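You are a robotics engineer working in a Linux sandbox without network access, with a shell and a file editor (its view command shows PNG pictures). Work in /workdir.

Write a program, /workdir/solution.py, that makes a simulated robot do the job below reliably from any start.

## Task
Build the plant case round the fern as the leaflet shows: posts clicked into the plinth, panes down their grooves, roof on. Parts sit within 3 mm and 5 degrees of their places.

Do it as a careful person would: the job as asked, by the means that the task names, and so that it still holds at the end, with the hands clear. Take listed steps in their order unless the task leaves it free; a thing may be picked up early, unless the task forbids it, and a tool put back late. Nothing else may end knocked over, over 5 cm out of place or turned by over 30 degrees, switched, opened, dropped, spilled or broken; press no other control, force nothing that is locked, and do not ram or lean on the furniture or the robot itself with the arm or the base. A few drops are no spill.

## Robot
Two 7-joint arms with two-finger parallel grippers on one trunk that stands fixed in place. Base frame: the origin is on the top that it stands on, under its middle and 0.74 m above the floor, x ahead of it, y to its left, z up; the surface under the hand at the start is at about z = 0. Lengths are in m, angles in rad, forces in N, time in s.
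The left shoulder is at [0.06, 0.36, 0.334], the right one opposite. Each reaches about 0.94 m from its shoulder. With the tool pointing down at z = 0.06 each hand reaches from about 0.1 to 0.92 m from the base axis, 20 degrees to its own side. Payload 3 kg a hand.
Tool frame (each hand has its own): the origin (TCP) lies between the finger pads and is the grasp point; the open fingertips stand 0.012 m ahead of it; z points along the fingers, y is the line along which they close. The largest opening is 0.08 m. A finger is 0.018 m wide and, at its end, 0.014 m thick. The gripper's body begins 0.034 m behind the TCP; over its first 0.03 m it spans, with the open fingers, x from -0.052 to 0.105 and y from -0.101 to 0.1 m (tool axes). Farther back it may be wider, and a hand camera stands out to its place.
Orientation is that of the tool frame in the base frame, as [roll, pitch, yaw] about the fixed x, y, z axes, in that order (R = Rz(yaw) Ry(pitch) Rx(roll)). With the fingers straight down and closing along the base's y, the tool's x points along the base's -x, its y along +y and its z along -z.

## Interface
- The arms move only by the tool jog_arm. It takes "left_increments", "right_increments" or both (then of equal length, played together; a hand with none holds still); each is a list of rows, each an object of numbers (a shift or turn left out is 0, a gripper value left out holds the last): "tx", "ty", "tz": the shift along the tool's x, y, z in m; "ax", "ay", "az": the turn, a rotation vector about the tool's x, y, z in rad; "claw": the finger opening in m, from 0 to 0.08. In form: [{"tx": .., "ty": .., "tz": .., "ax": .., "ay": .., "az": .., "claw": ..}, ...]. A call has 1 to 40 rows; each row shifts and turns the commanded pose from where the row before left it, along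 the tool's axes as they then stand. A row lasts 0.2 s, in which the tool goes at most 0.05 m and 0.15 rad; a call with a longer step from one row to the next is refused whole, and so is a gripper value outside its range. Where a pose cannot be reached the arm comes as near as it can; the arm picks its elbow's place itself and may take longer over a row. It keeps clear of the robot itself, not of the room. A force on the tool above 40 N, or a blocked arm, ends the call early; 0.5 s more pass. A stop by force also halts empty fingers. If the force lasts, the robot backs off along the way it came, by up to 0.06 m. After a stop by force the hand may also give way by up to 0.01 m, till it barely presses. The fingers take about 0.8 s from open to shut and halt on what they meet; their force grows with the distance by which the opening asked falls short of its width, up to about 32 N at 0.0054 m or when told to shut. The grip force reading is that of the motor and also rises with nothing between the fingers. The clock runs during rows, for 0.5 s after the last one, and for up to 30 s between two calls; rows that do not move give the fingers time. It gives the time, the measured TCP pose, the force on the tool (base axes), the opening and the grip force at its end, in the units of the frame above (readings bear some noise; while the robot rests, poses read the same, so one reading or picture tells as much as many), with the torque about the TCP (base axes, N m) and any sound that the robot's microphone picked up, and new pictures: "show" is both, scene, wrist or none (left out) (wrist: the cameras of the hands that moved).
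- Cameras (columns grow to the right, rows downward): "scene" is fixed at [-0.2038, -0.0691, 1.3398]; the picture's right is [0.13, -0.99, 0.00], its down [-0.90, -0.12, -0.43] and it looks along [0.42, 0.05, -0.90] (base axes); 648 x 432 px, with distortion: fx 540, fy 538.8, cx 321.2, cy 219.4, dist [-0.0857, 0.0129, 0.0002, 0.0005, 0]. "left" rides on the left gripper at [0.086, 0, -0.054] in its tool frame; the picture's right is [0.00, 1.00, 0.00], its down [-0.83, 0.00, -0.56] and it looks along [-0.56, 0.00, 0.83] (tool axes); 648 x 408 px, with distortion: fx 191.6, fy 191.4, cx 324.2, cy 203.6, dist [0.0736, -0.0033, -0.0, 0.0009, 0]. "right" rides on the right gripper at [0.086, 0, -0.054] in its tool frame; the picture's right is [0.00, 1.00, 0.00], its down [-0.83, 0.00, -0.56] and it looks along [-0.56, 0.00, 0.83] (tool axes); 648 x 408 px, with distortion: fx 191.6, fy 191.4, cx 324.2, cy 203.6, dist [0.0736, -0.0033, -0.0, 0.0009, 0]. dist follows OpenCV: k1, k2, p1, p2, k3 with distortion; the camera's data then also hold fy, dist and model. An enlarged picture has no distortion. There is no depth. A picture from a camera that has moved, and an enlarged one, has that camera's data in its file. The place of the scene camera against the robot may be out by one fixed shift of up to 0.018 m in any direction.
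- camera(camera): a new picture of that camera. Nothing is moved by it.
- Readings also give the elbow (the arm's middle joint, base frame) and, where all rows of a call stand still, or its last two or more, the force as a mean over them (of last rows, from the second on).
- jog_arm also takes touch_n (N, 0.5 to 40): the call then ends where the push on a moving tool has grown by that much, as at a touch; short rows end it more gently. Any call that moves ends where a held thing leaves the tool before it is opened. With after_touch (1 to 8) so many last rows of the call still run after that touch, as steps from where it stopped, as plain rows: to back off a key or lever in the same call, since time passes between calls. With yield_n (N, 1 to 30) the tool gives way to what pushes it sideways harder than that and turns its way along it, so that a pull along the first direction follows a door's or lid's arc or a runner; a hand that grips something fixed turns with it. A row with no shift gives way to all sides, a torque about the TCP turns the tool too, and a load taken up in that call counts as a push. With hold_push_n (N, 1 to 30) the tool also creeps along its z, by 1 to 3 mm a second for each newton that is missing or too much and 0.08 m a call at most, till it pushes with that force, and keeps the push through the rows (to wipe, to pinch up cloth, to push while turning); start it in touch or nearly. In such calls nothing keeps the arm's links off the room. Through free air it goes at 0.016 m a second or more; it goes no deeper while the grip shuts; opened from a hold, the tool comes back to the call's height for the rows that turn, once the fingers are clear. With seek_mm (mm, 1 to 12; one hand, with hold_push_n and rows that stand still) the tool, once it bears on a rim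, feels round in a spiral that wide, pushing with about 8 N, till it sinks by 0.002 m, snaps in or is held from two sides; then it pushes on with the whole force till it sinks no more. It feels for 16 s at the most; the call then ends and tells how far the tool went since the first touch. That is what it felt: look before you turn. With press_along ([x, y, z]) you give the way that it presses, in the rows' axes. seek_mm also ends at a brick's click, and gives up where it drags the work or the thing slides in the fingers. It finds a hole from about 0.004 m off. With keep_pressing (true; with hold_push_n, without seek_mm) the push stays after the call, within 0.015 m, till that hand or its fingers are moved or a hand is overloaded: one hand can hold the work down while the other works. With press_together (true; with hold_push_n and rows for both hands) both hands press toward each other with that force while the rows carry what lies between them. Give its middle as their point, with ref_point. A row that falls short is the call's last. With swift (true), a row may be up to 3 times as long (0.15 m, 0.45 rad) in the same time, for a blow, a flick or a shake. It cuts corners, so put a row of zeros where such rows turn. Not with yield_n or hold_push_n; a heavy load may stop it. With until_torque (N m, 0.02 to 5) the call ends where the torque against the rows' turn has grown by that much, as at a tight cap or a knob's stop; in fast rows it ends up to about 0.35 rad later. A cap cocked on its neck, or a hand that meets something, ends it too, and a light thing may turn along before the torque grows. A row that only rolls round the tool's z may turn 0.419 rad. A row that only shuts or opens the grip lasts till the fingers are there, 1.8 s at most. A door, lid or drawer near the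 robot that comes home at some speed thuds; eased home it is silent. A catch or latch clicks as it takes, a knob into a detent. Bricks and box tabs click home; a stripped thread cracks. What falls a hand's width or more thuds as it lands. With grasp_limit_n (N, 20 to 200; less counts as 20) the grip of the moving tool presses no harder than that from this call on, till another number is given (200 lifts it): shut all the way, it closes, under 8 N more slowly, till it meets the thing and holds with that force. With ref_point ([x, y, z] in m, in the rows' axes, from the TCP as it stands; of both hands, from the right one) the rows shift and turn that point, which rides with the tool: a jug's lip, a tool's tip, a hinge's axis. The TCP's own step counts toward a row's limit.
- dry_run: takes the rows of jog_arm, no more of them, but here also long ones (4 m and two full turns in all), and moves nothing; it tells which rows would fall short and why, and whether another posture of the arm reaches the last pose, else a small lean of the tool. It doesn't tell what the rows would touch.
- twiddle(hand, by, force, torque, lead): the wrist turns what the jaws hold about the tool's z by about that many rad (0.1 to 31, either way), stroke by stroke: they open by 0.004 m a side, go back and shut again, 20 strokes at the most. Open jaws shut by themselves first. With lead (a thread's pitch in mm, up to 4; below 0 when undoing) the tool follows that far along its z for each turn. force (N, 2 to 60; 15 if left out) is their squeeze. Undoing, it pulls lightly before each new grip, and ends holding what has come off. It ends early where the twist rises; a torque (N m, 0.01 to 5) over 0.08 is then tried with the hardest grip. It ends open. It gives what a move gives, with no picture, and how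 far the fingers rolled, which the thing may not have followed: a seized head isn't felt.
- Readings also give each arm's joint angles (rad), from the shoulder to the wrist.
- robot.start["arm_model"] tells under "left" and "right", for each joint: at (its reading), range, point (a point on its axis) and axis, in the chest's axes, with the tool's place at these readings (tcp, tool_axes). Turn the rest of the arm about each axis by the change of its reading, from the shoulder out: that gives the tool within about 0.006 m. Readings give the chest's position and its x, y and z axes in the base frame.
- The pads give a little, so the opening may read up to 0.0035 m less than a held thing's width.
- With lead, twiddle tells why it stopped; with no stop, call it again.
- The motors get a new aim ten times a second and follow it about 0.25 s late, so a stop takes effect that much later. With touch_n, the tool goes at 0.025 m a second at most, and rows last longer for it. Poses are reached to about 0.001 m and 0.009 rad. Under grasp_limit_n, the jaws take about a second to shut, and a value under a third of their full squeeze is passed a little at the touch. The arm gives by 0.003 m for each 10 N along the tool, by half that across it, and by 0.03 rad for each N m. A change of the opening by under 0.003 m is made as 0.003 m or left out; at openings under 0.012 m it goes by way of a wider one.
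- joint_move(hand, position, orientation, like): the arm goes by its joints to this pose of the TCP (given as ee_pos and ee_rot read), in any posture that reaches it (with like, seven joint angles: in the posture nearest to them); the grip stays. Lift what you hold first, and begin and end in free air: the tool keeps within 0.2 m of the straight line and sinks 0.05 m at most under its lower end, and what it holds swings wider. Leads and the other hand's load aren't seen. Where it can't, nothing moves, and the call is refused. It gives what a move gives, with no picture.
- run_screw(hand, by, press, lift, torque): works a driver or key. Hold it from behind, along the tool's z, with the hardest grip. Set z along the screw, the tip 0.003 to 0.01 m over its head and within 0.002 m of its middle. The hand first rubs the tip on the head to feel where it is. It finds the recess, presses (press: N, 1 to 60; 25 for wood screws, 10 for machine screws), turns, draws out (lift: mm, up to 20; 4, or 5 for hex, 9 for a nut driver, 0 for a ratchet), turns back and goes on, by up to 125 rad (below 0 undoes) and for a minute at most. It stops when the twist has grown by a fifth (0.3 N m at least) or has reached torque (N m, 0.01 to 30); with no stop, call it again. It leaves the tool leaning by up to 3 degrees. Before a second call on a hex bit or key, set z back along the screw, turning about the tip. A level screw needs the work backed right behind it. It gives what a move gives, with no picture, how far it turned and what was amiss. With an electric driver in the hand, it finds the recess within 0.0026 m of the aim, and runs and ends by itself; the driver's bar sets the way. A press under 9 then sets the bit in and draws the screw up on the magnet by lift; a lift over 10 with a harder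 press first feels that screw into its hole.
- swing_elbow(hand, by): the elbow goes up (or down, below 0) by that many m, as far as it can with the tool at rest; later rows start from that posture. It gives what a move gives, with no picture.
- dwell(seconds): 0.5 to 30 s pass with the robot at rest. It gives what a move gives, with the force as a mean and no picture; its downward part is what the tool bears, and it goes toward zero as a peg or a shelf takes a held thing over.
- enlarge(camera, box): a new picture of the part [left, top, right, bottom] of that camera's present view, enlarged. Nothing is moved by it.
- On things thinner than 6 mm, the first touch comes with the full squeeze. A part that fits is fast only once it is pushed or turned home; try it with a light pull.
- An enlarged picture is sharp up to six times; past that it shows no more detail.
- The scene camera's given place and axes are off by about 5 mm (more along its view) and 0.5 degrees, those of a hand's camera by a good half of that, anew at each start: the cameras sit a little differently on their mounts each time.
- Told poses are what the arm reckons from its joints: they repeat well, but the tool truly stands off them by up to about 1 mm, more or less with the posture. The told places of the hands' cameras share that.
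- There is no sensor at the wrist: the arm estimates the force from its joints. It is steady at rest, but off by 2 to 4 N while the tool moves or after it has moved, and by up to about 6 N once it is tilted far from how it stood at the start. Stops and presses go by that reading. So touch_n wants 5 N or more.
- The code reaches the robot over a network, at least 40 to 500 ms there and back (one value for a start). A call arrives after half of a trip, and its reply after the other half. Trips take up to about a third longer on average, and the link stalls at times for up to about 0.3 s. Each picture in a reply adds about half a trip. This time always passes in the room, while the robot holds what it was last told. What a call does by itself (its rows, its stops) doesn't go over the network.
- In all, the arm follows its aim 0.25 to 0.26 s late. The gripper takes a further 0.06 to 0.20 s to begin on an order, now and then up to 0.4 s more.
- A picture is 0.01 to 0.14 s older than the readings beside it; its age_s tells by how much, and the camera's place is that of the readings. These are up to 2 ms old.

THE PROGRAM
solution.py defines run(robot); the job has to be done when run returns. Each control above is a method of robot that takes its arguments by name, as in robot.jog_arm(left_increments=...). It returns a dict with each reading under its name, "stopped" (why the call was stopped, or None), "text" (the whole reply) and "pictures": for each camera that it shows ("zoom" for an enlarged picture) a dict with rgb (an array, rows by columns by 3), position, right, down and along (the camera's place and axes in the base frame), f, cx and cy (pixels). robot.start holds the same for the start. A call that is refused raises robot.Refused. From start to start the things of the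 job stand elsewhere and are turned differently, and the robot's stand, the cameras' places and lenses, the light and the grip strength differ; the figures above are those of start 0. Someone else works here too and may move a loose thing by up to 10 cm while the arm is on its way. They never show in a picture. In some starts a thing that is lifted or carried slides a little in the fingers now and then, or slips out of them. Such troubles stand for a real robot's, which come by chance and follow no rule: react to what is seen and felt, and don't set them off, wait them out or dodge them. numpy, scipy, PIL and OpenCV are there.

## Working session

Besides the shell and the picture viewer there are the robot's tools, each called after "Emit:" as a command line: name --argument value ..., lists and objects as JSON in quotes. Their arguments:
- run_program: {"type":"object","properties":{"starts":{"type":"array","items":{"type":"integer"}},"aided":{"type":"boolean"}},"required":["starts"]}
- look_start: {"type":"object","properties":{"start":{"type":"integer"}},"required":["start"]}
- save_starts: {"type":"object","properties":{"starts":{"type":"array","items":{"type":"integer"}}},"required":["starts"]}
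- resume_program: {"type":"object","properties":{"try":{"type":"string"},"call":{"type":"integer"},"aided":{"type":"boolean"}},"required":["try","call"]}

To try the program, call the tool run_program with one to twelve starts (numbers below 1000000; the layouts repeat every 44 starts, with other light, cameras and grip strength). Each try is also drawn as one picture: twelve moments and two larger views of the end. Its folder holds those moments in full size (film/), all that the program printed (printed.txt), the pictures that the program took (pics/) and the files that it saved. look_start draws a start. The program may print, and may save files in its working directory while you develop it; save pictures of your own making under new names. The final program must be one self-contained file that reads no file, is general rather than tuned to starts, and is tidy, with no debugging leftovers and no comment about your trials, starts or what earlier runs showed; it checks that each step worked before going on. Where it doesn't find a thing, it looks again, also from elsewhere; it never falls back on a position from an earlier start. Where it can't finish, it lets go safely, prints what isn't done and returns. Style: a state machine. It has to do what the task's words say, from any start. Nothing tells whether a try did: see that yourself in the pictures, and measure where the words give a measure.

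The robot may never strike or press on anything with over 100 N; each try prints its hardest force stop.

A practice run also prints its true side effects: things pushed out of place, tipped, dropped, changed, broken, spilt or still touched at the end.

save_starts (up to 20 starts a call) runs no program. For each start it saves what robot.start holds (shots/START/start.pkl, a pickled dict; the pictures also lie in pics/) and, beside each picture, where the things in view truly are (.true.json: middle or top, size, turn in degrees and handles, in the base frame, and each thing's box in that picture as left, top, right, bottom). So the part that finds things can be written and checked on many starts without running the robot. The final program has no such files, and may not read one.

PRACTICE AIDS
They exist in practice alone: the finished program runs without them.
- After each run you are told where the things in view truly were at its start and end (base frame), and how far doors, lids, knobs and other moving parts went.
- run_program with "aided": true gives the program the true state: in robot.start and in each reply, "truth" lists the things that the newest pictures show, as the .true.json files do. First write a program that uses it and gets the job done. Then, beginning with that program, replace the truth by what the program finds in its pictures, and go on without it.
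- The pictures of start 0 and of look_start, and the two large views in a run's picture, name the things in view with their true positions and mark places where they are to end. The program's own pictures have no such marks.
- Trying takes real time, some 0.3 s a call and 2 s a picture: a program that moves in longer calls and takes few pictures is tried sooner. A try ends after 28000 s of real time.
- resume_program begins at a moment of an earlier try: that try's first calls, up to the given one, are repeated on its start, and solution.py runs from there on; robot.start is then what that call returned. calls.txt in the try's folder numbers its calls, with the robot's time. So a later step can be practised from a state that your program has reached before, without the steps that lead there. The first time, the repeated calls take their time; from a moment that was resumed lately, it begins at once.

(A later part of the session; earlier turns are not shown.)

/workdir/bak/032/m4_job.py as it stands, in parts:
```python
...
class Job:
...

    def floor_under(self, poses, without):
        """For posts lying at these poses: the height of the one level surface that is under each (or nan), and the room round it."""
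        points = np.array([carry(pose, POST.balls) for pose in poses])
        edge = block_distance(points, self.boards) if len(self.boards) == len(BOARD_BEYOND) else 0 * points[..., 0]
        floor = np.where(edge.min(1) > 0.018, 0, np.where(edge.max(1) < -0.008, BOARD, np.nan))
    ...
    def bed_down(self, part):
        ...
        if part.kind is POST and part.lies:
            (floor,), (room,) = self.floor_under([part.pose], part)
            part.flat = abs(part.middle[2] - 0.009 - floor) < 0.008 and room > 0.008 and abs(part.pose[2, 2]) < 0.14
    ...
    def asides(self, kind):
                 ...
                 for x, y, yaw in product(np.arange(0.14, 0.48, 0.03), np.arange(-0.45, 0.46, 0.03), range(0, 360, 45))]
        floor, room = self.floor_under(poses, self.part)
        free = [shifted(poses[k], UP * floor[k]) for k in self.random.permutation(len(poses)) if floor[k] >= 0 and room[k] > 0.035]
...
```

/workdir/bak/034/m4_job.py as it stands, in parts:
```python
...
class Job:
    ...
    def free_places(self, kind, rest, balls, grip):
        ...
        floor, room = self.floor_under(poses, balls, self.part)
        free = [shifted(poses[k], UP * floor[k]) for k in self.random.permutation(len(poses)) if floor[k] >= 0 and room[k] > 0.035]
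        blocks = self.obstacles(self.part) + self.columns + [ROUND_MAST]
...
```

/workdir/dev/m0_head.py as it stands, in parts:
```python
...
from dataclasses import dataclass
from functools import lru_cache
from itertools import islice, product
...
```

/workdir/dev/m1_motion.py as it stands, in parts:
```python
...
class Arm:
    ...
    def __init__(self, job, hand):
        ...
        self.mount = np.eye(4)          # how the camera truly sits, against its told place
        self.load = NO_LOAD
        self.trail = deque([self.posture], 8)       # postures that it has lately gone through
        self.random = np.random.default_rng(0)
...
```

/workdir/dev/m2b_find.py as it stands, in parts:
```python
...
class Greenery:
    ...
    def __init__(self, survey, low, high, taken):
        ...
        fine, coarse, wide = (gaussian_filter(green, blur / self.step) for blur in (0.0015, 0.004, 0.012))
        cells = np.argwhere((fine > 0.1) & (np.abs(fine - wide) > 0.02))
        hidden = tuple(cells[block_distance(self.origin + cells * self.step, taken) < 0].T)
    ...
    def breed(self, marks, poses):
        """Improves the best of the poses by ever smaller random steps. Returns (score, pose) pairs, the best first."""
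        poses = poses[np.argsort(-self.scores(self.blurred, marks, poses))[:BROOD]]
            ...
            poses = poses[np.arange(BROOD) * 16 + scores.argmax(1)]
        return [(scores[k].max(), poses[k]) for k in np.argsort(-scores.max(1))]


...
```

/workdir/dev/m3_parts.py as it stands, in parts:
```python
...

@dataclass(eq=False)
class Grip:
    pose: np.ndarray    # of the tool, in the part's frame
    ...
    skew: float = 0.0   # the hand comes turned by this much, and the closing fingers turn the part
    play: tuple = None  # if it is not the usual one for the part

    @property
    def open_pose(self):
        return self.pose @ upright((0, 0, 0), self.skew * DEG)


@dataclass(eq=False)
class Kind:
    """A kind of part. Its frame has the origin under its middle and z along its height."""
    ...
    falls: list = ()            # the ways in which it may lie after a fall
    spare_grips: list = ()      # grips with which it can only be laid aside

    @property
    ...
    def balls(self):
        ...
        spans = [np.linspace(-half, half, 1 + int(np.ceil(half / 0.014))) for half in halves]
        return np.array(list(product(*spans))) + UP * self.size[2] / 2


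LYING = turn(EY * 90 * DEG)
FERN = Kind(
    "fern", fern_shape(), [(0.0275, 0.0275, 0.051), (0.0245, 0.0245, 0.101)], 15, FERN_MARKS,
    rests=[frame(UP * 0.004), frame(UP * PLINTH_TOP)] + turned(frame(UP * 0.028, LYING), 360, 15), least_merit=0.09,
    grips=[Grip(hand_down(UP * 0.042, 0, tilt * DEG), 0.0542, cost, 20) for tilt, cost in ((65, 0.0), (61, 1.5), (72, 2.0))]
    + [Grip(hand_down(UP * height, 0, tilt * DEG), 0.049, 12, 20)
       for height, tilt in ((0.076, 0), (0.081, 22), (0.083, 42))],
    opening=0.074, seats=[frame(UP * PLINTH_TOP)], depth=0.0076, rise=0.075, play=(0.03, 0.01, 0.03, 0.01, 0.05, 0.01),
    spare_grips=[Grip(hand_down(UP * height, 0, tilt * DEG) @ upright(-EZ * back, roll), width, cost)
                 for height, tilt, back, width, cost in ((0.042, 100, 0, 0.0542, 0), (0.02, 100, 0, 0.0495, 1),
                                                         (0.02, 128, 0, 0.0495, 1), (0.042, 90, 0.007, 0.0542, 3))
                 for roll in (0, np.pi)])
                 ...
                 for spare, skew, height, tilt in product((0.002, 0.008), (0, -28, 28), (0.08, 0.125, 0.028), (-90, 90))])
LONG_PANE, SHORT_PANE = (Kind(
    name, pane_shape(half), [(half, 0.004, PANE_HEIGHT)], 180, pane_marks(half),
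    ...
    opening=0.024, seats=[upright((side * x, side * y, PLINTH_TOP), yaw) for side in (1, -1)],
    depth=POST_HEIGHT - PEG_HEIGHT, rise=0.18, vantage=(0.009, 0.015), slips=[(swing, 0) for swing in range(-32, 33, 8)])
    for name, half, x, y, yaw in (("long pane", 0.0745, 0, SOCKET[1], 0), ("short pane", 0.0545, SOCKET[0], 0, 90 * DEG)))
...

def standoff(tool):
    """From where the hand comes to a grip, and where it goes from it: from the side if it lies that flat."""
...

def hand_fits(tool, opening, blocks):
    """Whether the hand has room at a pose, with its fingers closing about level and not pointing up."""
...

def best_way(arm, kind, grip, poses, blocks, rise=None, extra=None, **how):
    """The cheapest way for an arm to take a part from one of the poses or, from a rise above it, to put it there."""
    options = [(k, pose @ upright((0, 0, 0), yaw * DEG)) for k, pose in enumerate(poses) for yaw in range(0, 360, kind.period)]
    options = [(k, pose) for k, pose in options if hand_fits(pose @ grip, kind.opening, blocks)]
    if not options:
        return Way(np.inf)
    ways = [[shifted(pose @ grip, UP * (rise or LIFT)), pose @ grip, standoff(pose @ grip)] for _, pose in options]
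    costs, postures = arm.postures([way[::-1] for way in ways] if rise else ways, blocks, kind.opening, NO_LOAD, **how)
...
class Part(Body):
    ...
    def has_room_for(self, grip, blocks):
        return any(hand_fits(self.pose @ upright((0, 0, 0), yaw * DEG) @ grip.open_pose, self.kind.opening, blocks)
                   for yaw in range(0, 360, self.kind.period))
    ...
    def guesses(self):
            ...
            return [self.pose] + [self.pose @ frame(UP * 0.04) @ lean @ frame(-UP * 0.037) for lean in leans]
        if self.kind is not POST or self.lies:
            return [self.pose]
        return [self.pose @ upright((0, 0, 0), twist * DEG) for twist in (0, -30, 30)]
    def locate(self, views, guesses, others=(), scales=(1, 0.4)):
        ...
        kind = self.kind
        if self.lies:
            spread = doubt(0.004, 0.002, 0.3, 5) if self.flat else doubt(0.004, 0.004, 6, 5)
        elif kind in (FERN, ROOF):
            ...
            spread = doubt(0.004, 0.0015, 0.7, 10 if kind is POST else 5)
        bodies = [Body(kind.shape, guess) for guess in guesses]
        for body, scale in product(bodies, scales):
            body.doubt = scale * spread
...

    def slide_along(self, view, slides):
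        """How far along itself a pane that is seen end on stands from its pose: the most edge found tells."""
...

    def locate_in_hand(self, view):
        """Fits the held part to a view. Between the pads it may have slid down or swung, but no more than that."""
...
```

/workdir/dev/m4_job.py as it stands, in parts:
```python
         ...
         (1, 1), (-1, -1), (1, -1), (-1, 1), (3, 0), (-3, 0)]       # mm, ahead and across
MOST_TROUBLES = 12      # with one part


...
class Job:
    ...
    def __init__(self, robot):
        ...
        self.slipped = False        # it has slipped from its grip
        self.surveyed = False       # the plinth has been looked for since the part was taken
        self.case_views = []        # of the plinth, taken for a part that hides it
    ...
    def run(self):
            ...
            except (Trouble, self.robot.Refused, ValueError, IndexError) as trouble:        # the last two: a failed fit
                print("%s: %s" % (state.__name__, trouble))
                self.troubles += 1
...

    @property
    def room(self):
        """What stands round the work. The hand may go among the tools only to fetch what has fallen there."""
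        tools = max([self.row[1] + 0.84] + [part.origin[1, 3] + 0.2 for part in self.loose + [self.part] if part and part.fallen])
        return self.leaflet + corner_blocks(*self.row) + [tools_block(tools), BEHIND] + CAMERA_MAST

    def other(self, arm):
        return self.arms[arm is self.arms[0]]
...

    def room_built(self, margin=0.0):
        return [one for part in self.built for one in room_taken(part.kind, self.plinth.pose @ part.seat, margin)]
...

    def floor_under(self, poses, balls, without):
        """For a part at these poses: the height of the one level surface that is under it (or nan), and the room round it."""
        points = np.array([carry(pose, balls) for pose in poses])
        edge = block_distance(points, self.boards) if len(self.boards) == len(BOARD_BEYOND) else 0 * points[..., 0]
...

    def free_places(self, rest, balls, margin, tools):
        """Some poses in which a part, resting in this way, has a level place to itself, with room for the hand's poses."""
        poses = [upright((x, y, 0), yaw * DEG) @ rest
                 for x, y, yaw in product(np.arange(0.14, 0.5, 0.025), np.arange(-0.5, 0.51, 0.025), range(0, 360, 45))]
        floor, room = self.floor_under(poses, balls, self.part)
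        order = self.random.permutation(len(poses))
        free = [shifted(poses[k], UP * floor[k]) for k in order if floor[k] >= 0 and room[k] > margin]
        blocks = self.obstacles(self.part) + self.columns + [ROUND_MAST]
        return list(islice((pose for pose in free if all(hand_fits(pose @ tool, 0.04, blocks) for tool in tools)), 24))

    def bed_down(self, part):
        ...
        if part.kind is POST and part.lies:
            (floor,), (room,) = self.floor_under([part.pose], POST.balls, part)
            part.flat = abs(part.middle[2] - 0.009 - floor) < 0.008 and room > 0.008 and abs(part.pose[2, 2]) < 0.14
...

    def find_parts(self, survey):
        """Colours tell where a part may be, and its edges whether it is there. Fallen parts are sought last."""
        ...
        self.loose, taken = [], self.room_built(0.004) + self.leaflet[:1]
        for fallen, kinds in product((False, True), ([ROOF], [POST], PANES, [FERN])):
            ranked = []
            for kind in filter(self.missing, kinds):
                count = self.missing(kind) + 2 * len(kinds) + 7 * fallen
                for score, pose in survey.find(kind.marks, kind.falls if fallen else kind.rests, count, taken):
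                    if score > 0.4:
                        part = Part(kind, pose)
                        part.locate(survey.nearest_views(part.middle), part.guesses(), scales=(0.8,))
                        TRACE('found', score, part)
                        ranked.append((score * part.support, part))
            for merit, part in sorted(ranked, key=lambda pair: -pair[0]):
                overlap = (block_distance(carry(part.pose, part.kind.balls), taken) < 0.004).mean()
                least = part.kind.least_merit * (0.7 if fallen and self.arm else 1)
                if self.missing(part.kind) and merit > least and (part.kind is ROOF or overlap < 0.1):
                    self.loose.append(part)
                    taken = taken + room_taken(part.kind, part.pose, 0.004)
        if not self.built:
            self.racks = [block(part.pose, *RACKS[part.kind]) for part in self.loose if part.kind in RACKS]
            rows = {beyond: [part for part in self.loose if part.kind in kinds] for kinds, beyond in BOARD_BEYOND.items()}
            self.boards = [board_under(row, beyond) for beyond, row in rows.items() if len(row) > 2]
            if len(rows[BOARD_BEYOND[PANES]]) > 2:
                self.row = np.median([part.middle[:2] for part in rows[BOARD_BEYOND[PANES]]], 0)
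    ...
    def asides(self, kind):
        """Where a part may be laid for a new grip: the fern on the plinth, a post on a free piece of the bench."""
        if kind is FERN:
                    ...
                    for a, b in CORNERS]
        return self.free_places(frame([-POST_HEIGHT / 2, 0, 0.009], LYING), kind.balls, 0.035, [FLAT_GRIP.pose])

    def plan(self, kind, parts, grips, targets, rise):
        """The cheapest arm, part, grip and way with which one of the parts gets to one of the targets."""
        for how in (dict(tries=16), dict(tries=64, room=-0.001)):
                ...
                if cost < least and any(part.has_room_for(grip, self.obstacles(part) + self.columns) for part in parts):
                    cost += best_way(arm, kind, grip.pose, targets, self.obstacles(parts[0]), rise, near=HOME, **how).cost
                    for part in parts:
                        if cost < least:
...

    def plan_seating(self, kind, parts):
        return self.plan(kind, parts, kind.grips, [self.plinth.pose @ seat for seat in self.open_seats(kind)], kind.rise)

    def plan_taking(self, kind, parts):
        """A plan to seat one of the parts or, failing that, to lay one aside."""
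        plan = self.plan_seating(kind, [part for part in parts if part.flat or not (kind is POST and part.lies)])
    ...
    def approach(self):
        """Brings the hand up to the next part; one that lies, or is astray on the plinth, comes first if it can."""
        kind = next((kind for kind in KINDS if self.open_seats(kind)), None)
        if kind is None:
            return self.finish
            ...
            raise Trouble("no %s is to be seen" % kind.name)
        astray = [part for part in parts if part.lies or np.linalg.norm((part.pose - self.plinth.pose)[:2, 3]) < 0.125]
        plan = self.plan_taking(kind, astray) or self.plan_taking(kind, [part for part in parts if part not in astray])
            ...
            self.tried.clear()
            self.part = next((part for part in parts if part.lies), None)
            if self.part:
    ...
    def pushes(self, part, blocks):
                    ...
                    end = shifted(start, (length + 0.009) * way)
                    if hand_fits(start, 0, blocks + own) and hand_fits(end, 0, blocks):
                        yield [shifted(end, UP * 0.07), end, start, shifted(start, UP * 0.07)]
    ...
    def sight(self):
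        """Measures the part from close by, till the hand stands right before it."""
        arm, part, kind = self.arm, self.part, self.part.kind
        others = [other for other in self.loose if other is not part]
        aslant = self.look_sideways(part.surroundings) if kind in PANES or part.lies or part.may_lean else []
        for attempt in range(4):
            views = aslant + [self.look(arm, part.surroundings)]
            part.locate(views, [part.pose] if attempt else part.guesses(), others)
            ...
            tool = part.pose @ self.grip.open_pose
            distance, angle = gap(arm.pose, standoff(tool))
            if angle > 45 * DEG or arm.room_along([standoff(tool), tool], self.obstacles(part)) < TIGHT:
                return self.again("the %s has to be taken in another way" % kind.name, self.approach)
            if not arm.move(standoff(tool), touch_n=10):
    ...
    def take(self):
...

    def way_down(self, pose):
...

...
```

```bash
cd /workdir && python3 - <<'E'
exec(open('tools/ed.py').read())
# ---- search
rep(F,'''        return [(scores[k].max(), poses[k]) for k in np.argsort(-scores.max(1))]
''','''        return list(zip(scores.max(1), poses))

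    def find(self, marks, count):
        """The best (score, pose) pairs for the marks, each in a place of its own."""
        bred = [pair for _ in range(12) for pair in self.breed(marks, self.throws(marks, 30000))]
        middle, found = marks[:, :3].mean(0), []
        while bred and len(found) < count:
            found.append(max(bred, key=lambda pair: pair[0]))
            place = carry(found[-1][1], middle)
            bred = [(score, pose) for score, pose in bred if np.linalg.norm(carry(pose, middle) - place) > 0.025]
        return found
''')
rep(F,'''by ever smaller random steps. Returns (score, pose) pairs, the best first."""''','''by ever smaller random steps, and returns (score, pose) pairs."""''')
rep(F,'''        cells = np.argwhere((fine > 0.1)''','''        cells = np.argwhere((fine > 0.1)''')
# ---- parts
rep(P,'''    play: tuple = None  # if it is not the usual one for the part
''','''    play: tuple = None  # if it is not the usual one for the part
    feel: float = 0.0   # the fingertips first feel on for the part, by up to this much
''')
rep(P,'''    spare_grips: list = ()      # grips with which it can only be laid aside
''','''    spare_grips: list = ()      # grips with which it can only be laid aside, or passed to the other hand
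    slant: float = 0.55         # the sine of the steepest line along which the fingers may close on it
''')
rep(P,'''        return np.array(list(product(*spans))) + UP * self.size[2] / 2
''','''        return np.array(list(product(*spans))) + UP * self.size[2] / 2

    def standoff(self, tool):
        """From where the hand comes to a grip, and where it goes from it: from the side if it lies that flat."""
        if self in PANES:
            return tool @ frame(-EZ * 0.07)
        return tool @ frame(-EZ * 0.06) if lean_of(tool) < 125 * DEG else shifted(tool, UP * 0.07)

    def hand_fits(self, tool, blocks, opening=None):
        """Whether the hand has room at a pose, with its fingers closing level enough and not pointing up."""
        balls = hand_balls(self.opening if opening is None else opening)
        return (tool[2, 2] < 0.1 and abs(tool[2, 1]) < self.slant
                and (block_distance(carry(tool, balls[:, :3]), blocks) - balls[:, 3]).min() > -0.002)
''')
rep(P,'''LONG_PANE, SHORT_PANE = (Kind(''','''

def rail_grips(half):
    """A pane's rail stands a little proud of the glass, so the fingertips can pinch it on a pane that lies."""
    return [Grip(frame([share * (half - 0.022), 0.015, 0.124], np.c_[side * EX, side * EZ, -EY] @ turn(EY * tilt * DEG)),
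                 0.013, 3 + 2 * abs(share) + abs(tilt) / 4, feel=0.012)
            for tilt, share, side in product((0, -25, 25), (0, -0.5, 0.5, -1, 1), (-1, 1))]


def face_grips(half):
    """Grips on a pane's faces, from all round: each at the corner or along the edge that it comes to first."""
    reach = np.array([half, 0, PANE_HEIGHT / 2]) - [0.018, 0, 0.018]
    tools = [(hand_down(UP * PANE_HEIGHT / 2 + reach * spot, 0, tilt * DEG), np.array(spot))
             for tilt, spot in product(range(0, 360, 30), product((-1, 0, 1), [0], (-1, 0, 1)))]
    return [Grip(tool, 0.006, np.abs(spot).sum()) for tool, spot in tools if -spot @ tool[:3, 2] > np.abs(tool[:3, 2]).sum() - 0.01]


LONG_PANE, SHORT_PANE = (Kind(''')
rep(P,'''vantage=(0.009, 0.015), slips=[(swing, 0) for swing in range(-32, 33, 8)])''','''vantage=(0.009, 0.015), slips=[(swing, 0) for swing in range(-32, 33, 8)],
    falls=turned(frame(UP * BOARD), 180, 5), spare_grips=rail_grips(half) + face_grips(half), slant=0.75)''')
sub(P,"def standoff(tool):","@dataclass\nclass Way","")
sub(P,"def hand_fits(tool, opening, blocks):","def best_way","")
rep(P,"if hand_fits(pose @ grip, kind.opening, blocks)]","if kind.hand_fits(pose @ grip, blocks)]")
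rep(P,"pose @ grip, standoff(pose @ grip)]","pose @ grip, kind.standoff(pose @ grip)]")
rep(P,'''        return any(hand_fits(self.pose @ upright((0, 0, 0), yaw * DEG) @ grip.open_pose, self.kind.opening, blocks)''','''        return any(self.kind.hand_fits(self.pose @ upright((0, 0, 0), yaw * DEG) @ grip.open_pose, blocks)''')
rep(P,'''    @property
    def fallen(self):''','''    @property
    def askew(self):
        """It lies, or is a pane that does not stand straight."""
        return lean_of(self.pose) > (2.5 if self.kind in PANES else 30) * DEG

    @property
    def fallen(self):''')
rep(P,'''        if self.kind is not POST or self.lies:
''','''        if self.kind in PANES and self.askew:
            return [self.pose, self.pose @ frame(UP * PANE_HEIGHT, turn(EY * np.pi))]
        if self.kind is not POST or self.lies:
''')
rep(P,'''        if self.lies:
            spread = doubt(0.004, 0.002''','''        if self.askew:
            spread = doubt(0.004, 0.002''')
rep(P,'''        bodies = [Body(kind.shape, guess) for guess in guesses]
''','''        shape = pane_shape(kind.size[0], foot=True) if kind in PANES and self.askew else kind.shape
        bodies = [Body(shape, guess) for guess in guesses]
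''')
sub(P,"    def slide_along(","    def locate_in_hand",'''    def spot_in_hand(self, view, holder):
        """Finds a held pane by its green frame in a view of the other hand, however far it has swung and slid."""
        marks = frame_marks(self.kind.size[0])
        swung = [frame(rotation=turn(EY * swing * DEG)) @ self.taken for swing in range(-60, 61, 3)]
        slides = np.array(list(product(np.arange(-0.07, 0.07, 0.004), [0], np.arange(-0.02, 0.04, 0.004))))
        points = np.array([carry(pose, marks[:, :3]) + slides[:, None] for pose in swung])
        pixels = view.pixels(carry(inverse(view.camera) @ holder.pose, points)).reshape(-1, len(marks), 2)
        scores = pick_pixels(cv2.GaussianBlur(colour_layers(view)[..., GREEN], (0, 0), 1.2), pixels) @ marks[:, 4]
        swing, slide = divmod(scores.argmax(), len(slides))
        self.pose = shifted(swung[swing], slides[slide])

    def locate_across(self, views, holder):
        """Fits a held pane to views of the other hand."""
        body = Body(pane_shape(self.kind.size[0], foot=True), holder.pose @ self.pose)
        for scale in (1, 0.4):
            body.doubt = scale * doubt(0.0025, 0.0025, 2, 2)
            FIT(Fit(views, [body], [Body(gripper_shape(holder.opening), holder.pose)]).run())
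        self.pose, self.support = inverse(holder.pose) @ body.pose, body.support

''')
# ---- job
rep(J,'''        return list(islice((pose for pose in free if all(hand_fits(pose @ tool, 0.04, blocks) for tool in tools)), 24))''','''        return list(islice((pose for pose in free if POST.hand_fits(pose @ FLAT_GRIP.pose, blocks)), 24))''')
rep(J,'''    def free_places(self, rest, balls, margin, tools):
        """Some poses in which a part, resting in this way, has a level place to itself, with room for the hand's poses."""
        poses = [upright((x, y, 0), yaw * DEG) @ rest
''','''    def free_places(self):
        """Some poses in which the held post would lie on a level place of its own, with room for a grip."""
        poses = [upright((x, y, 0), yaw * DEG) @ frame([-POST_HEIGHT / 2, 0, 0.009], LYING)
''')
rep(J,"floor, room = self.floor_under(poses, balls, self.part)","floor, room = self.floor_under(poses, self.part)")
rep(J,"room[k] > margin]","room[k] > 0.035]")
rep(J,'''    def floor_under(self, poses, balls, without):
        """For a part at these poses: the height of the one level surface that is under it (or nan), and the room round it."""
        points = np.array([carry(pose, balls) for pose in poses])''','''    def floor_under(self, poses, without):
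        """For a post at these poses: the height of the one level surface that is under it (or nan), and the room round it."""
        balls = POST.balls
        points = np.array([carry(pose, balls) for pose in poses])''')
rep(J,"self.floor_under([part.pose], POST.balls, part)","self.floor_under([part.pose], part)")
rep(J,"        return self.free_places(frame([-POST_HEIGHT / 2, 0, 0.009], LYING), kind.balls, 0.035, [FLAT_GRIP.pose])","        return self.free_places() if kind is POST else None")
rep(J,'''the fern on the plinth, a post on a free piece of the bench."""''','''the fern on the plinth, a post on the bench. A pane needs no place."""''')
rep(J,'''                    cost += best_way(arm, kind, grip.pose, targets, self.obstacles(parts[0]), rise, near=HOME, **how).cost
''','''                    if targets is not None:
                        cost += best_way(arm, kind, grip.pose, targets, self.obstacles(parts[0]), rise, near=HOME, **how).cost
''')
rep(J,'''with which one of the parts gets to one of the targets."""''','''with which one of the parts is taken, and gets to one of the targets."""''')
rep(J,'''    def plan_seating(self, kind, parts):
        return self.plan(kind, parts, kind.grips, [self.plinth.pose @ seat for seat in self.open_seats(kind)], kind.rise)''','''    def plan_seating(self, kind, parts):
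        return self.plan(kind, parts, kind.grips, self.seat_poses(kind), kind.rise)''')
rep(J,'''failing that, to lay one aside."""''','''failing that, to take one with a spare grip."""''')
rep(J,'''    def room_built(self''','''    def seat_poses(self, kind):
        return [self.plinth.pose @ seat for seat in self.open_seats(kind)]

    @property
    def due(self):
        """The kind of part that goes in next."""
        return next((kind for kind in KINDS if self.open_seats(kind)), None)

    def room_built(self''')
rep(J,'''        kind = next((kind for kind in KINDS if self.open_seats(kind)), None)
        if kind is None:''','''        kind = self.due
        if kind is None:''')
rep(J,"if part.lies or np.linalg.norm((part.pose","if part.askew or np.linalg.norm((part.pose")
rep(J,"self.part = next((part for part in parts if part.lies), None)","self.part = next((part for part in parts if part.askew), None)")
rep(J,"if hand_fits(start, 0, blocks + own) and hand_fits(end, 0, blocks):","if part.kind.hand_fits(start, blocks + own, 0) and part.kind.hand_fits(end, blocks, 0):")
rep(J,'''            distance, angle = gap(arm.pose, standoff(tool))
            if angle > 45 * DEG or arm.room_along([standoff(tool), tool], self.obstacles(part)) < TIGHT:''','''            before = kind.standoff(tool)
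            distance, angle = gap(arm.pose, before)
            if angle > 45 * DEG or arm.room_along([before, tool], self.obstacles(part)) < TIGHT:''')
rep(J,"            if not arm.move(standoff(tool), touch_n=10):","            if not arm.move(before, touch_n=10):")
rep(J,"        arm.move(standoff(arm.aim), 0.02)","        arm.move(part.kind.standoff(arm.aim), 0.02)")
sub(J,"        if not any(arm.move(tool, 0.01, touch_n=8) for _ in range(2)):","        for part.seat in self.open_seats(kind):",'''        if self.grip.feel:
            if arm.move(tool @ frame(-EZ * 0.006), 0.01, touch_n=8):
                arm.move(tool @ frame(EZ * self.grip.feel), 0.002, touch_n=5)
            tool = arm.aim
        elif not any(arm.move(tool, 0.01, touch_n=8) for _ in range(2)):
            if self.seating or gap(arm.pose, tool)[0] > 0.01:       # a spare grip may be shallow
                raise Trouble("the hand met something at the %s" % kind.name)
            arm.lift(0.001)
        if not self.grip.holds_at(arm.grip(0.0, self.grip.squeeze)):
            raise Trouble("the fingers did not close on the %s" % kind.name)
        if part in self.loose:
            self.loose.remove(part)
            part.origin = part.pose
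        self.note_grip(tool)
''')
rep(J,'''    def way_down(self, pose):''','''    def note_grip(self, tool):
        """The fingers have closed on the part, and the grip asked for the hand to be at this pose."""
        arm, part = self.arm, self.part
        self.width, self.misses, self.proved = arm.opening, 0, None
        self.fast = self.slipped = self.surveyed = False
        part.pose = part.taken = shifted(inverse(self.grip.pose), (inverse(arm.aim) @ tool)[:3, 3])
        part.held, part.play = True, np.multiply(self.grip.play or part.kind.play, [0.001] * 3 + [DEG] * 3)
        arm.carries(carry(part.pose, part.kind.balls))

    def way_down(self, pose):''')
rep(P,'''        return self.pose @ upright((0, 0, 0), self.skew * DEG)
''','''        return self.pose @ upright((0, 0, 0), self.skew * DEG)

    def holds_at(self, opening):
        return abs(opening - self.width) <= min(0.003, 0.6 * self.width)
''')
rep(J,"        arm.load[:, :3] = carry(part.pose, kind.balls)\n        TRACE('both'","        arm.carries(carry(part.pose, kind.balls))\n        TRACE('both'")
rep(J,'''        self.surveyed = False       # the plinth''','''        self.proved = None          # after how many misses the other hand last saw it sit right in the fingers
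        self.surveyed = False       # the plinth''')
sub(J,"    def regrip(self):","    # ------------------------------------------------------------ seating a part",'''    # ------------------------------------------------------------ passing a pane to the other hand

    def meetings(self, grips):
        """Some ways for the hands to meet: the grip, its pose on the pane, the giver's pose, and the taker's way out."""
        giver, taker, part = self.arm, self.other(self.arm), self.part
        mine, theirs = hand_balls(part.kind.opening), hand_balls(TAKER_OPENING)
        for grip, yaw in product(grips, (0, np.pi)):
            spot = upright((0, 0, 0), yaw) @ grip.pose
            tool = part.pose @ spot
            if (cdist(mine[:, :3], carry(tool, theirs[:, :3])) - mine[:, 3:] - theirs[:, 3]).min() < HANDS_APART:
                continue
            outlook = frame([0, np.copysign(0.11, carry(inverse(tool), EZ * 0.1)[1] - inverse(tool)[1, 3]), -0.07])
            turns = Rotation.random(2000, self.random).as_matrix()
            ease = turns[:, :, 2] @ giver.inward + turns @ tool[:3, 2] @ taker.inward
            for rotation in turns[np.argsort(-ease)[:100 // (len(grips) + 1)]]:
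                pose = frame(MEETING + self.random.uniform(-0.04, 0.04, 3) - rotation @ part.middle, rotation)
                yield grip, spot, pose, [pose @ tool, part.kind.standoff(pose @ tool), pose @ tool @ outlook]

    def present(self):
        """Holds the pane out to the other hand: for the grip that seats it or, if that has no room, for one at its foot."""
        giver, taker, part, kind = self.arm, self.other(self.arm), self.part, self.part.kind
        self.get_clear()
        blocks = self.obstacles()
        seats = best_way(taker, kind, kind.grips[0].pose, self.seat_poses(kind), blocks, kind.rise, near=HOME)
        at_foot = [grip for grip in kind.spare_grips if grip.pose[2, 3] < 0.03]
        for grips in (kind.grips if np.isfinite(seats.cost) else [], at_foot):
            meetings = list(self.meetings(grips))
            if meetings:
                giving = giver.postures([[kind.standoff(pose), pose] for _, _, pose, _ in meetings], blocks, tries=12)
                taking = taker.postures([way for *_, way in meetings], blocks, TAKER_OPENING, tries=12)
                costs = giving[0] + taking[0] + [grip.cost for grip, *_ in meetings]
                if np.isfinite(costs.min()):
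                    break
        else:
            raise Trouble("the hands cannot meet")
        best = costs.argmin()
        TRACE('meeting', costs[best], meetings[best][1])
        self.go(giver, giving[1][best], blocks)
        taker.grip(TAKER_OPENING)
        taker.travel(taking[1][best], blocks)
        return partial(self.inspect, *meetings[best][:2])

    def inspect(self, grip, spot):
        """The other hand sees how the pane sits in the fingers, and comes up to it if it needs a new grip."""
        giver, taker, part, kind = self.arm, self.other(self.arm), self.part, self.part.kind
        if not self.holds():
            raise Trouble("the %s is no longer in the hand" % kind.name)
        part.spot_in_hand(self.look(taker), giver)
        TRACE('spotted', part.pose @ inverse(part.taken))
        views = []
        for _ in range(2):
            views.append(self.look(taker, carry(giver.pose @ part.pose, kind.corners * 1.1)))
            part.locate_across(views, giver)
            TRACE('across', part, part.pose @ inverse(part.taken))
            if part.support < 0.25:
                part.pose = part.taken
                return self.again("the %s is hard to make out in the hand" % kind.name, self.present)
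            distance, angle = gap(inverse(part.pose), inverse(part.taken))
            if self.seating and distance < 0.004 and angle < 3 * DEG and self.proved is None:
                part.pose, self.proved = part.taken, self.misses
                return self.carry_over
            tool = giver.pose @ part.pose @ spot
            giver.load = NO_LOAD
            room = taker.room_along([kind.standoff(tool), tool], self.obstacles())
            giver.carries(carry(part.pose, kind.balls))
            if room < 0 or not taker.move(kind.standoff(tool), touch_n=8):
                return self.again("the %s has to be held out in another way" % kind.name, self.present)
        return partial(self.take_over, grip, tool)

    def take_over(self, grip, tool):
        """The other hand closes on the pane; only then does the first one let go."""
        giver, taker, kind = self.arm, self.other(self.arm), self.part.kind
        if not (any(taker.move(tool, 0.01, touch_n=6) for _ in range(2)) and grip.holds_at(taker.grip(0.0))):
            taker.grip(TAKER_OPENING)
            taker.move(kind.standoff(taker.aim), 0.02)
            return self.again("the other hand did not get hold of the %s" % kind.name, self.present)
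        self.arm, self.grip, self.seating = taker, grip, grip in kind.grips
        self.note_grip(tool)
        giver.load = NO_LOAD
        giver.grip(kind.opening)
        giver.move(kind.standoff(giver.aim), 0.02, touch_n=10)
        giver.travel(PARKED, self.obstacles())
        return self.carry_over

''')
rep(J,'''        if not self.seating:
            return self.lay_aside
        arm, part, kind, seats = self.arm, self.part, self.part.kind, self.open_seats(self.part.kind)
        poses = [self.plinth.pose @ seat for seat in seats]
''','''        arm, part, kind = self.arm, self.part, self.part.kind
        if not self.seating:
            return self.present if kind in PANES else self.lay_aside
        poses = self.seat_poses(kind)
''')
rep(J,"        part.seat = seats[way.index]\n","        part.seat = self.open_seats(kind)[way.index]\n")
rep(J,'''            if part.kind in PANES and (part.support < least or self.misses > 3):
                return self.again("the %s has shifted in the fingers" % part.kind.name, self.regrip)
''','''            if part.kind in PANES and (self.misses > 3 + (self.proved or 0) or self.proved is None and part.support < least):
                return self.again("the %s may have shifted in the fingers" % part.kind.name, self.present)
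''')
rep(J,"MOST_TROUBLES = 12      # with one part\n","""MEETING = np.array([0.36, 0.0, 0.42])       # where a pane is passed from hand to hand
TAKER_OPENING, HANDS_APART = 0.04, 0.012
MOST_TROUBLES = 12      # with one part
""")
rep(M,"        self.load = NO_LOAD\n        self.trail","        self.inward = np.array([0.3, -1.0 if hand == \"left\" else 1.0, -0.6])      # how it likes to point at the other hand\n        self.load = NO_LOAD\n        self.trail")
rep(H,"from functools import lru_cache","from functools import lru_cache, partial")
rep(J,'print("%s: %s" % (state.__name__, trouble))','print(trouble)')
# ---- finding fallen panes
sub(J,"            for kind in filter(self.missing, kinds):\n                count","        if not self.built:\n            self.racks",'''            for kind in filter(self.missing, kinds):
                count = self.missing(kind) + 2 * len(kinds) + 7 * fallen
                found = survey.find(kind.marks, kind.falls if fallen else kind.rests, count, taken)
                if fallen and kind is fumbled:
                    found += Greenery(survey, 0, 0.26, taken + self.beyond).find(frame_marks(kind.size[0]), 3)
                for score, pose in found:
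                    part = Part(kind, pose)
                    views = survey.nearest_views(part.middle)
                    if score > 0.4 and views:
                        part.locate(views, part.guesses(), scales=(1, 0.4) if kind is fumbled else (0.8,))
                        TRACE('found', score, part)
                        ranked.append((score * part.support, part))
            for merit, part in sorted(ranked, key=lambda pair: -pair[0]):
                overlap = (block_distance(carry(part.pose, part.kind.balls), taken) < 0.004).mean()
                least = part.kind.least_merit * (0.7 if fallen and self.arm else 1.7 if part.kind is fumbled else 1)
                if self.missing(part.kind) and merit > least and (part.kind is ROOF or overlap < 0.1 + 0.2 * part.askew):
                    self.loose.append(part)
                    taken = taken + room_taken(part.kind, part.pose, 0.004)
''')
rep(J,"        for fallen, kinds in product((False, True)","        fumbled = self.due if self.due in PANES else None      # it may be in any pose\n        for fallen, kinds in product((False, True)")
E
python3 - <<'E'
import re
s=open('/workdir/dev/m4_job.py').read()
i=s.index('    def find_parts'); print(s[i:i+600])
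E
grep -n "" /workdir/runs/038_start1000/printed.txt | head -3; python3 /workdir/tools/sup.py 2>&1 | head -3; grep -h "# found" /workdir/runs/037_*/log.txt | grep pane | awk '{m=$3*substr($(NF),1,4); print m}' | sort -n | awk '{a[NR]=$1} END{for(i=1;i<=NR;i+=int(NR/40)+1) printf "%.2f ",a[i]; print NR}'
```

```text
    def find_parts(self, survey):
        """Colours tell where a part may be, and its edges whether it is there. Fallen parts are sought last."""
        self.built = [part for part in self.built
                      if part.kind is not FERN or survey.score(FERN.marks, self.plinth.pose @ part.seat) > 0.15]
        self.loose, taken = [], self.room_built(0.004) + self.leaflet[:1]
        fumbled = self.due if self.due in PANES else None      # it may be in any pose
        for fallen, kinds in product((False, True), ([ROOF], [POST], PANES, [FERN])):
            ranked = []
            for kin
1:the short pane has shifted in the fingers
2:the short pane has shifted in the fingers
3:the short pane has shifted in the fingers
Traceback (most recent call last):
  File "/workdir/tools/sup.py", line 5, in <module>
    for run in sorted(glob.glob('/workdir/runs/'+sys.argv[1])):
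0.05 0.08 0.10 0.11 0.12 0.13 0.13 0.14 0.15 0.15 0.15 0.16 0.17 0.17 0.18 0.19 0.20 0.21 0.22 0.23 0.24 0.24 0.25 0.27 0.28 0.29 0.31 0.32 0.34 0.35 0.36 0.38 0.39 0.40 0.41 0.43 0.45 0.47 380
```

```bash
cd /workdir && python3 - <<'E'
exec(open('tools/ed.py').read())
rep(J,"taken + self.beyond).find(frame_marks(kind.size[0]), 3)","taken + beyond).find(frame_marks(kind.size[0]), 3)")
rep(J,"        for fallen, kinds in product((False, True)","        beyond = corner_blocks(*self.row) + [BEHIND]\n        for fallen, kinds in product((False, True)")
rep(J,"rows = {beyond: [part for part in self.loose if part.kind in kinds] for kinds, beyond in BOARD_BEYOND.items()}\n            self.boards = [board_under(row, beyond) for beyond, row in rows.items() if len(row) > 2]\n            if len(rows[BOARD_BEYOND[PANES]]) > 2:\n                self.row = np.median([part.middle[:2] for part in rows[BOARD_BEYOND[PANES]]], 0)",
"rows = {kinds: [part for part in self.loose if part.kind in kinds] for kinds in BOARD_BEYOND}\n            self.boards = [board_under(row, BOARD_BEYOND[kinds]) for kinds, row in rows.items() if len(row) > 2]\n            if len(rows[PANES]) > 2:\n                self.row = np.median([part.middle[:2] for part in rows[PANES]], 0)")
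sub(R,"    if OFFSET and j.part.kind in PANES","    return _tk(j)","""    if OFFSET and j.part.kind in PANES and j.part in j.loose and j.seating and not j.part.askew:
        g=np.random.default_rng(_hash(j.robot)+j.robot.n); x,sw=OFFSET[g.integers(len(OFFSET))]; print('test offset',x,sw); G=j.grip.pose
        j.part.pose=j.part.pose@frame(EX*x+EZ*abs(sw)*.0003)@G@frame(rotation=turn(EY*sw*DEG))@inverse(G)
        j.arm.move(j.part.kind.standoff(j.part.pose@j.grip.pose))
""")
rep(R,"_tk=Job.take","def _hash(r): return int(abs(sum(r.start['left_ee_pos']))*1e4)+int(r.start['pictures']['scene']['rgb'].sum())%1000\n_tk=Job.take")
rep(R,"def run(robot):","""_rc=Job.recover
def recover(j):
    import traceback
    return _rc(j)
def _wrap(name):
    f=getattr(Job,name)
    def g(j,*a):
        try: return f(j,*a)
        except (ValueError,IndexError):
            import traceback; traceback.print_exc(file=LOG); raise
    g.__name__=name; g.__code__=g.__code__.replace(co_name='_'+name); setattr(Job,name,g)
for _n in 'survey present inspect take_over sight push carry_over'.split(): _wrap(_n)
def run(robot):""")
E
cat > dev/exP2.py <<'E'

# experiment: a pane goes first; it is gripped badly (MODE swing) or dropped (MODE drop); ends when it is held well
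def approach(j):
    r=j.robot
    if not hasattr(j,'K'):
        g=np.random.default_rng(_hash(r)); j.K=PANES[g.integers(2)]; j.passed=0
        if MODE=='drop': j.drop=dict(kind=j.K.name,nth=0,frac=g.uniform(.15,.95)); print(j.drop)
        KINDS.remove(j.K); KINDS.insert(0,j.K); j.keep=(j.racks,j.boards,j.row)
    j.racks,j.boards,j.row=j.keep
    if MODE=='drop' and j.drop.get('done'):
        if not any(p.askew for p in j.loose if p.kind is j.K) and not j.missing(j.K): print('it stands'); return None
        j.loose_all=list(j.loose); kept=[p for p in j.loose if p.kind is j.K and not p.askew]
        for p in kept: p.kind=Kind(**{**j.K.__dict__})
    return _ap(j)
Job.approach=approach
_lu=Job.line_up; _to=Job.take_over
def take_over(j,*a): j.passed+=1; return _to(j,*a)
Job.take_over=take_over
def line_up(j):
    if not j.passed and MODE=='swing' and j.proved is None: return j.present
    j.call('camera',camera='scene'); TRACE('end',j.part); print('held well after',j.passed); return None
Job.line_up=line_up
E
./build.sh dev && cat dev/exP2.py >> solution.py && echo "MODE='swing'; OFFSET=[(.03,0),(-.025,0),(0,22),(0,-22),(.02,15),(-.02,-15)]" >> solution.py && python3 - <<'E'
exec(open('/workdir/dev/fake2.py').read())
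for i in (0,5):
  j=fakejob(i)
  for K in PANES:
    p=[p for p in j.loose if p.kind is K][0]; j.loose.remove(p); j.part=p; p.held=True
    for name,g in (('std',K.grips[0]),('pinch',K.spare_grips[0]),('pinchx',K.spare_grips[9]),('foot',[g for g in K.spare_grips if g.pose[2,3]<.03][4])):
      for arm in j.arms[:1] if i else j.arms[1:]:
        j.arm=arm; p.pose=p.taken=inverse(g.pose); arm.carries(carry(p.pose,K.balls)); t=time.time(); tk=j.other(arm); blocks=j.obstacles(); out=[]
        for grips in (K.grips,[g for g in K.spare_grips if g.pose[2,3]<.03]):
            m=list(j.meetings(grips))
            if m:
                a=arm.postures([[K.standoff(pose), pose] for _, _, pose, _ in m], blocks, tries=12); b=tk.postures([w for *_,w in m],blocks,.04,tries=12); c=a[0]+b[0]+[g.cost for g,*_ in m]; k=c.argmin()
                out.append('%d/%d best %.1f z %s %s spot %s'%(np.isfinite(c).sum(),len(m),c[k],m[k][2][:3,2].round(1),m[k][3][0][:3,2].round(1),m[k][1][:3,3]))
            else: out.append('-')
        print(K.name,name,arm.hand,out,'%.1fs'%(time.time()-t)); arm.load=NO_LOAD
print(len(LONG_PANE.spare_grips))
E
```

```text
2298 solution.py
long pane std right ['-', '68/180 best 3.2 z [ 0.3  0.5 -0.8] [-0.1 -0.8 -0.6] spot [ 0.056 -0.     0.018]'] 3.7s
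long pane pinch right ['-', '88/180 best 2.1 z [-0.   0.7 -0.7] [ 0.1 -0.7 -0.7] spot [0.    0.    0.018]'] 4.1s
long pane pinchx right ['-', '62/140 best 2.3 z [-0.1  0.7 -0.7] [-0.1 -0.7 -0.7] spot [0.    0.    0.018]'] 2.5s
long pane foot right ['22/100 best 3.0 z [-0.2  1.   0.2] [ 0.2 -1.  -0.2] spot [-0.02   0.     0.107]', '22/30 best 2.9 z [ 0.   0.5 -0.9] [ 0.5 -0.4 -0.8] spot [-0.056  0.     0.018]'] 2.5s
short pane std right ['-', '81/180 best 3.2 z [ 0.2  0.8 -0.6] [-0.1 -0.6 -0.8] spot [ 0.037 -0.     0.018]'] 3.7s
short pane pinch right ['-', '88/180 best 2.0 z [ 0.   0.7 -0.8] [ 0.  -0.8 -0.7] spot [0.    0.    0.018]'] 4.1s
short pane pinchx right ['-', '72/140 best 2.6 z [ 0.6  0.5 -0.6] [ 0.3 -0.9 -0.4] spot [0.    0.    0.018]'] 2.4s
short pane foot right ['28/100 best 3.0 z [-0.1  1.   0. ] [ 0.1 -1.  -0. ] spot [0.    0.    0.107]', '17/20 best 3.2 z [ 0.5  0.6 -0.7] [ 0.1 -0.8 -0.6] spot [-0.037  0.     0.018]'] 2.4s
long pane std left ['-', '65/180 best 3.1 z [ 0.4 -0.5 -0.7] [ 0.1  0.8 -0.5] spot [0.056 0.    0.018]'] 3.4s
long pane pinch left ['-', '69/180 best 2.5 z [ 0.1 -0.6 -0.8] [ 0.1  0.8 -0.6] spot [0.    0.    0.018]'] 3.0s
long pane pinchx left ['-', '44/140 best 2.1 z [ 0.3 -0.5 -0.8] [ 0.   0.9 -0.5] spot [0.    0.    0.018]'] 2.2s
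long pane foot left ['34/100 best 2.9 z [-0.2 -1.   0.2] [ 0.2  1.  -0.2] spot [-0.02   0.     0.107]', '19/30 best 2.9 z [ 0.  -0.5 -0.9] [-0.1  0.5 -0.9] spot [-0.056  0.     0.018]'] 2.2s
short pane std left ['-', '65/180 best 3.1 z [ 0.3 -0.6 -0.7] [-0.2  0.7 -0.7] spot [0.037 0.    0.018]'] 3.2s
short pane pinch left ['-', '75/180 best 2.6 z [-0.1 -0.7 -0.7] [ 0.2  0.7 -0.7] spot [0.    0.    0.018]'] 3.3s
short pane pinchx left ['-', '45/140 best 2.0 z [ 0.1 -0.7 -0.7] [-0.1  0.7 -0.7] spot [0.    0.    0.018]'] 2.5s
short pane foot left ['27/100 best 2.7 z [-0.  -1.   0.1] [ 0.   1.  -0.1] spot [0.    0.    0.107]', '13/20 best 3.1 z [ 0.2 -0.6 -0.8] [-0.1  0.8 -0.6] spot [-0.037  0.     0.018]'] 2.0s
50
```

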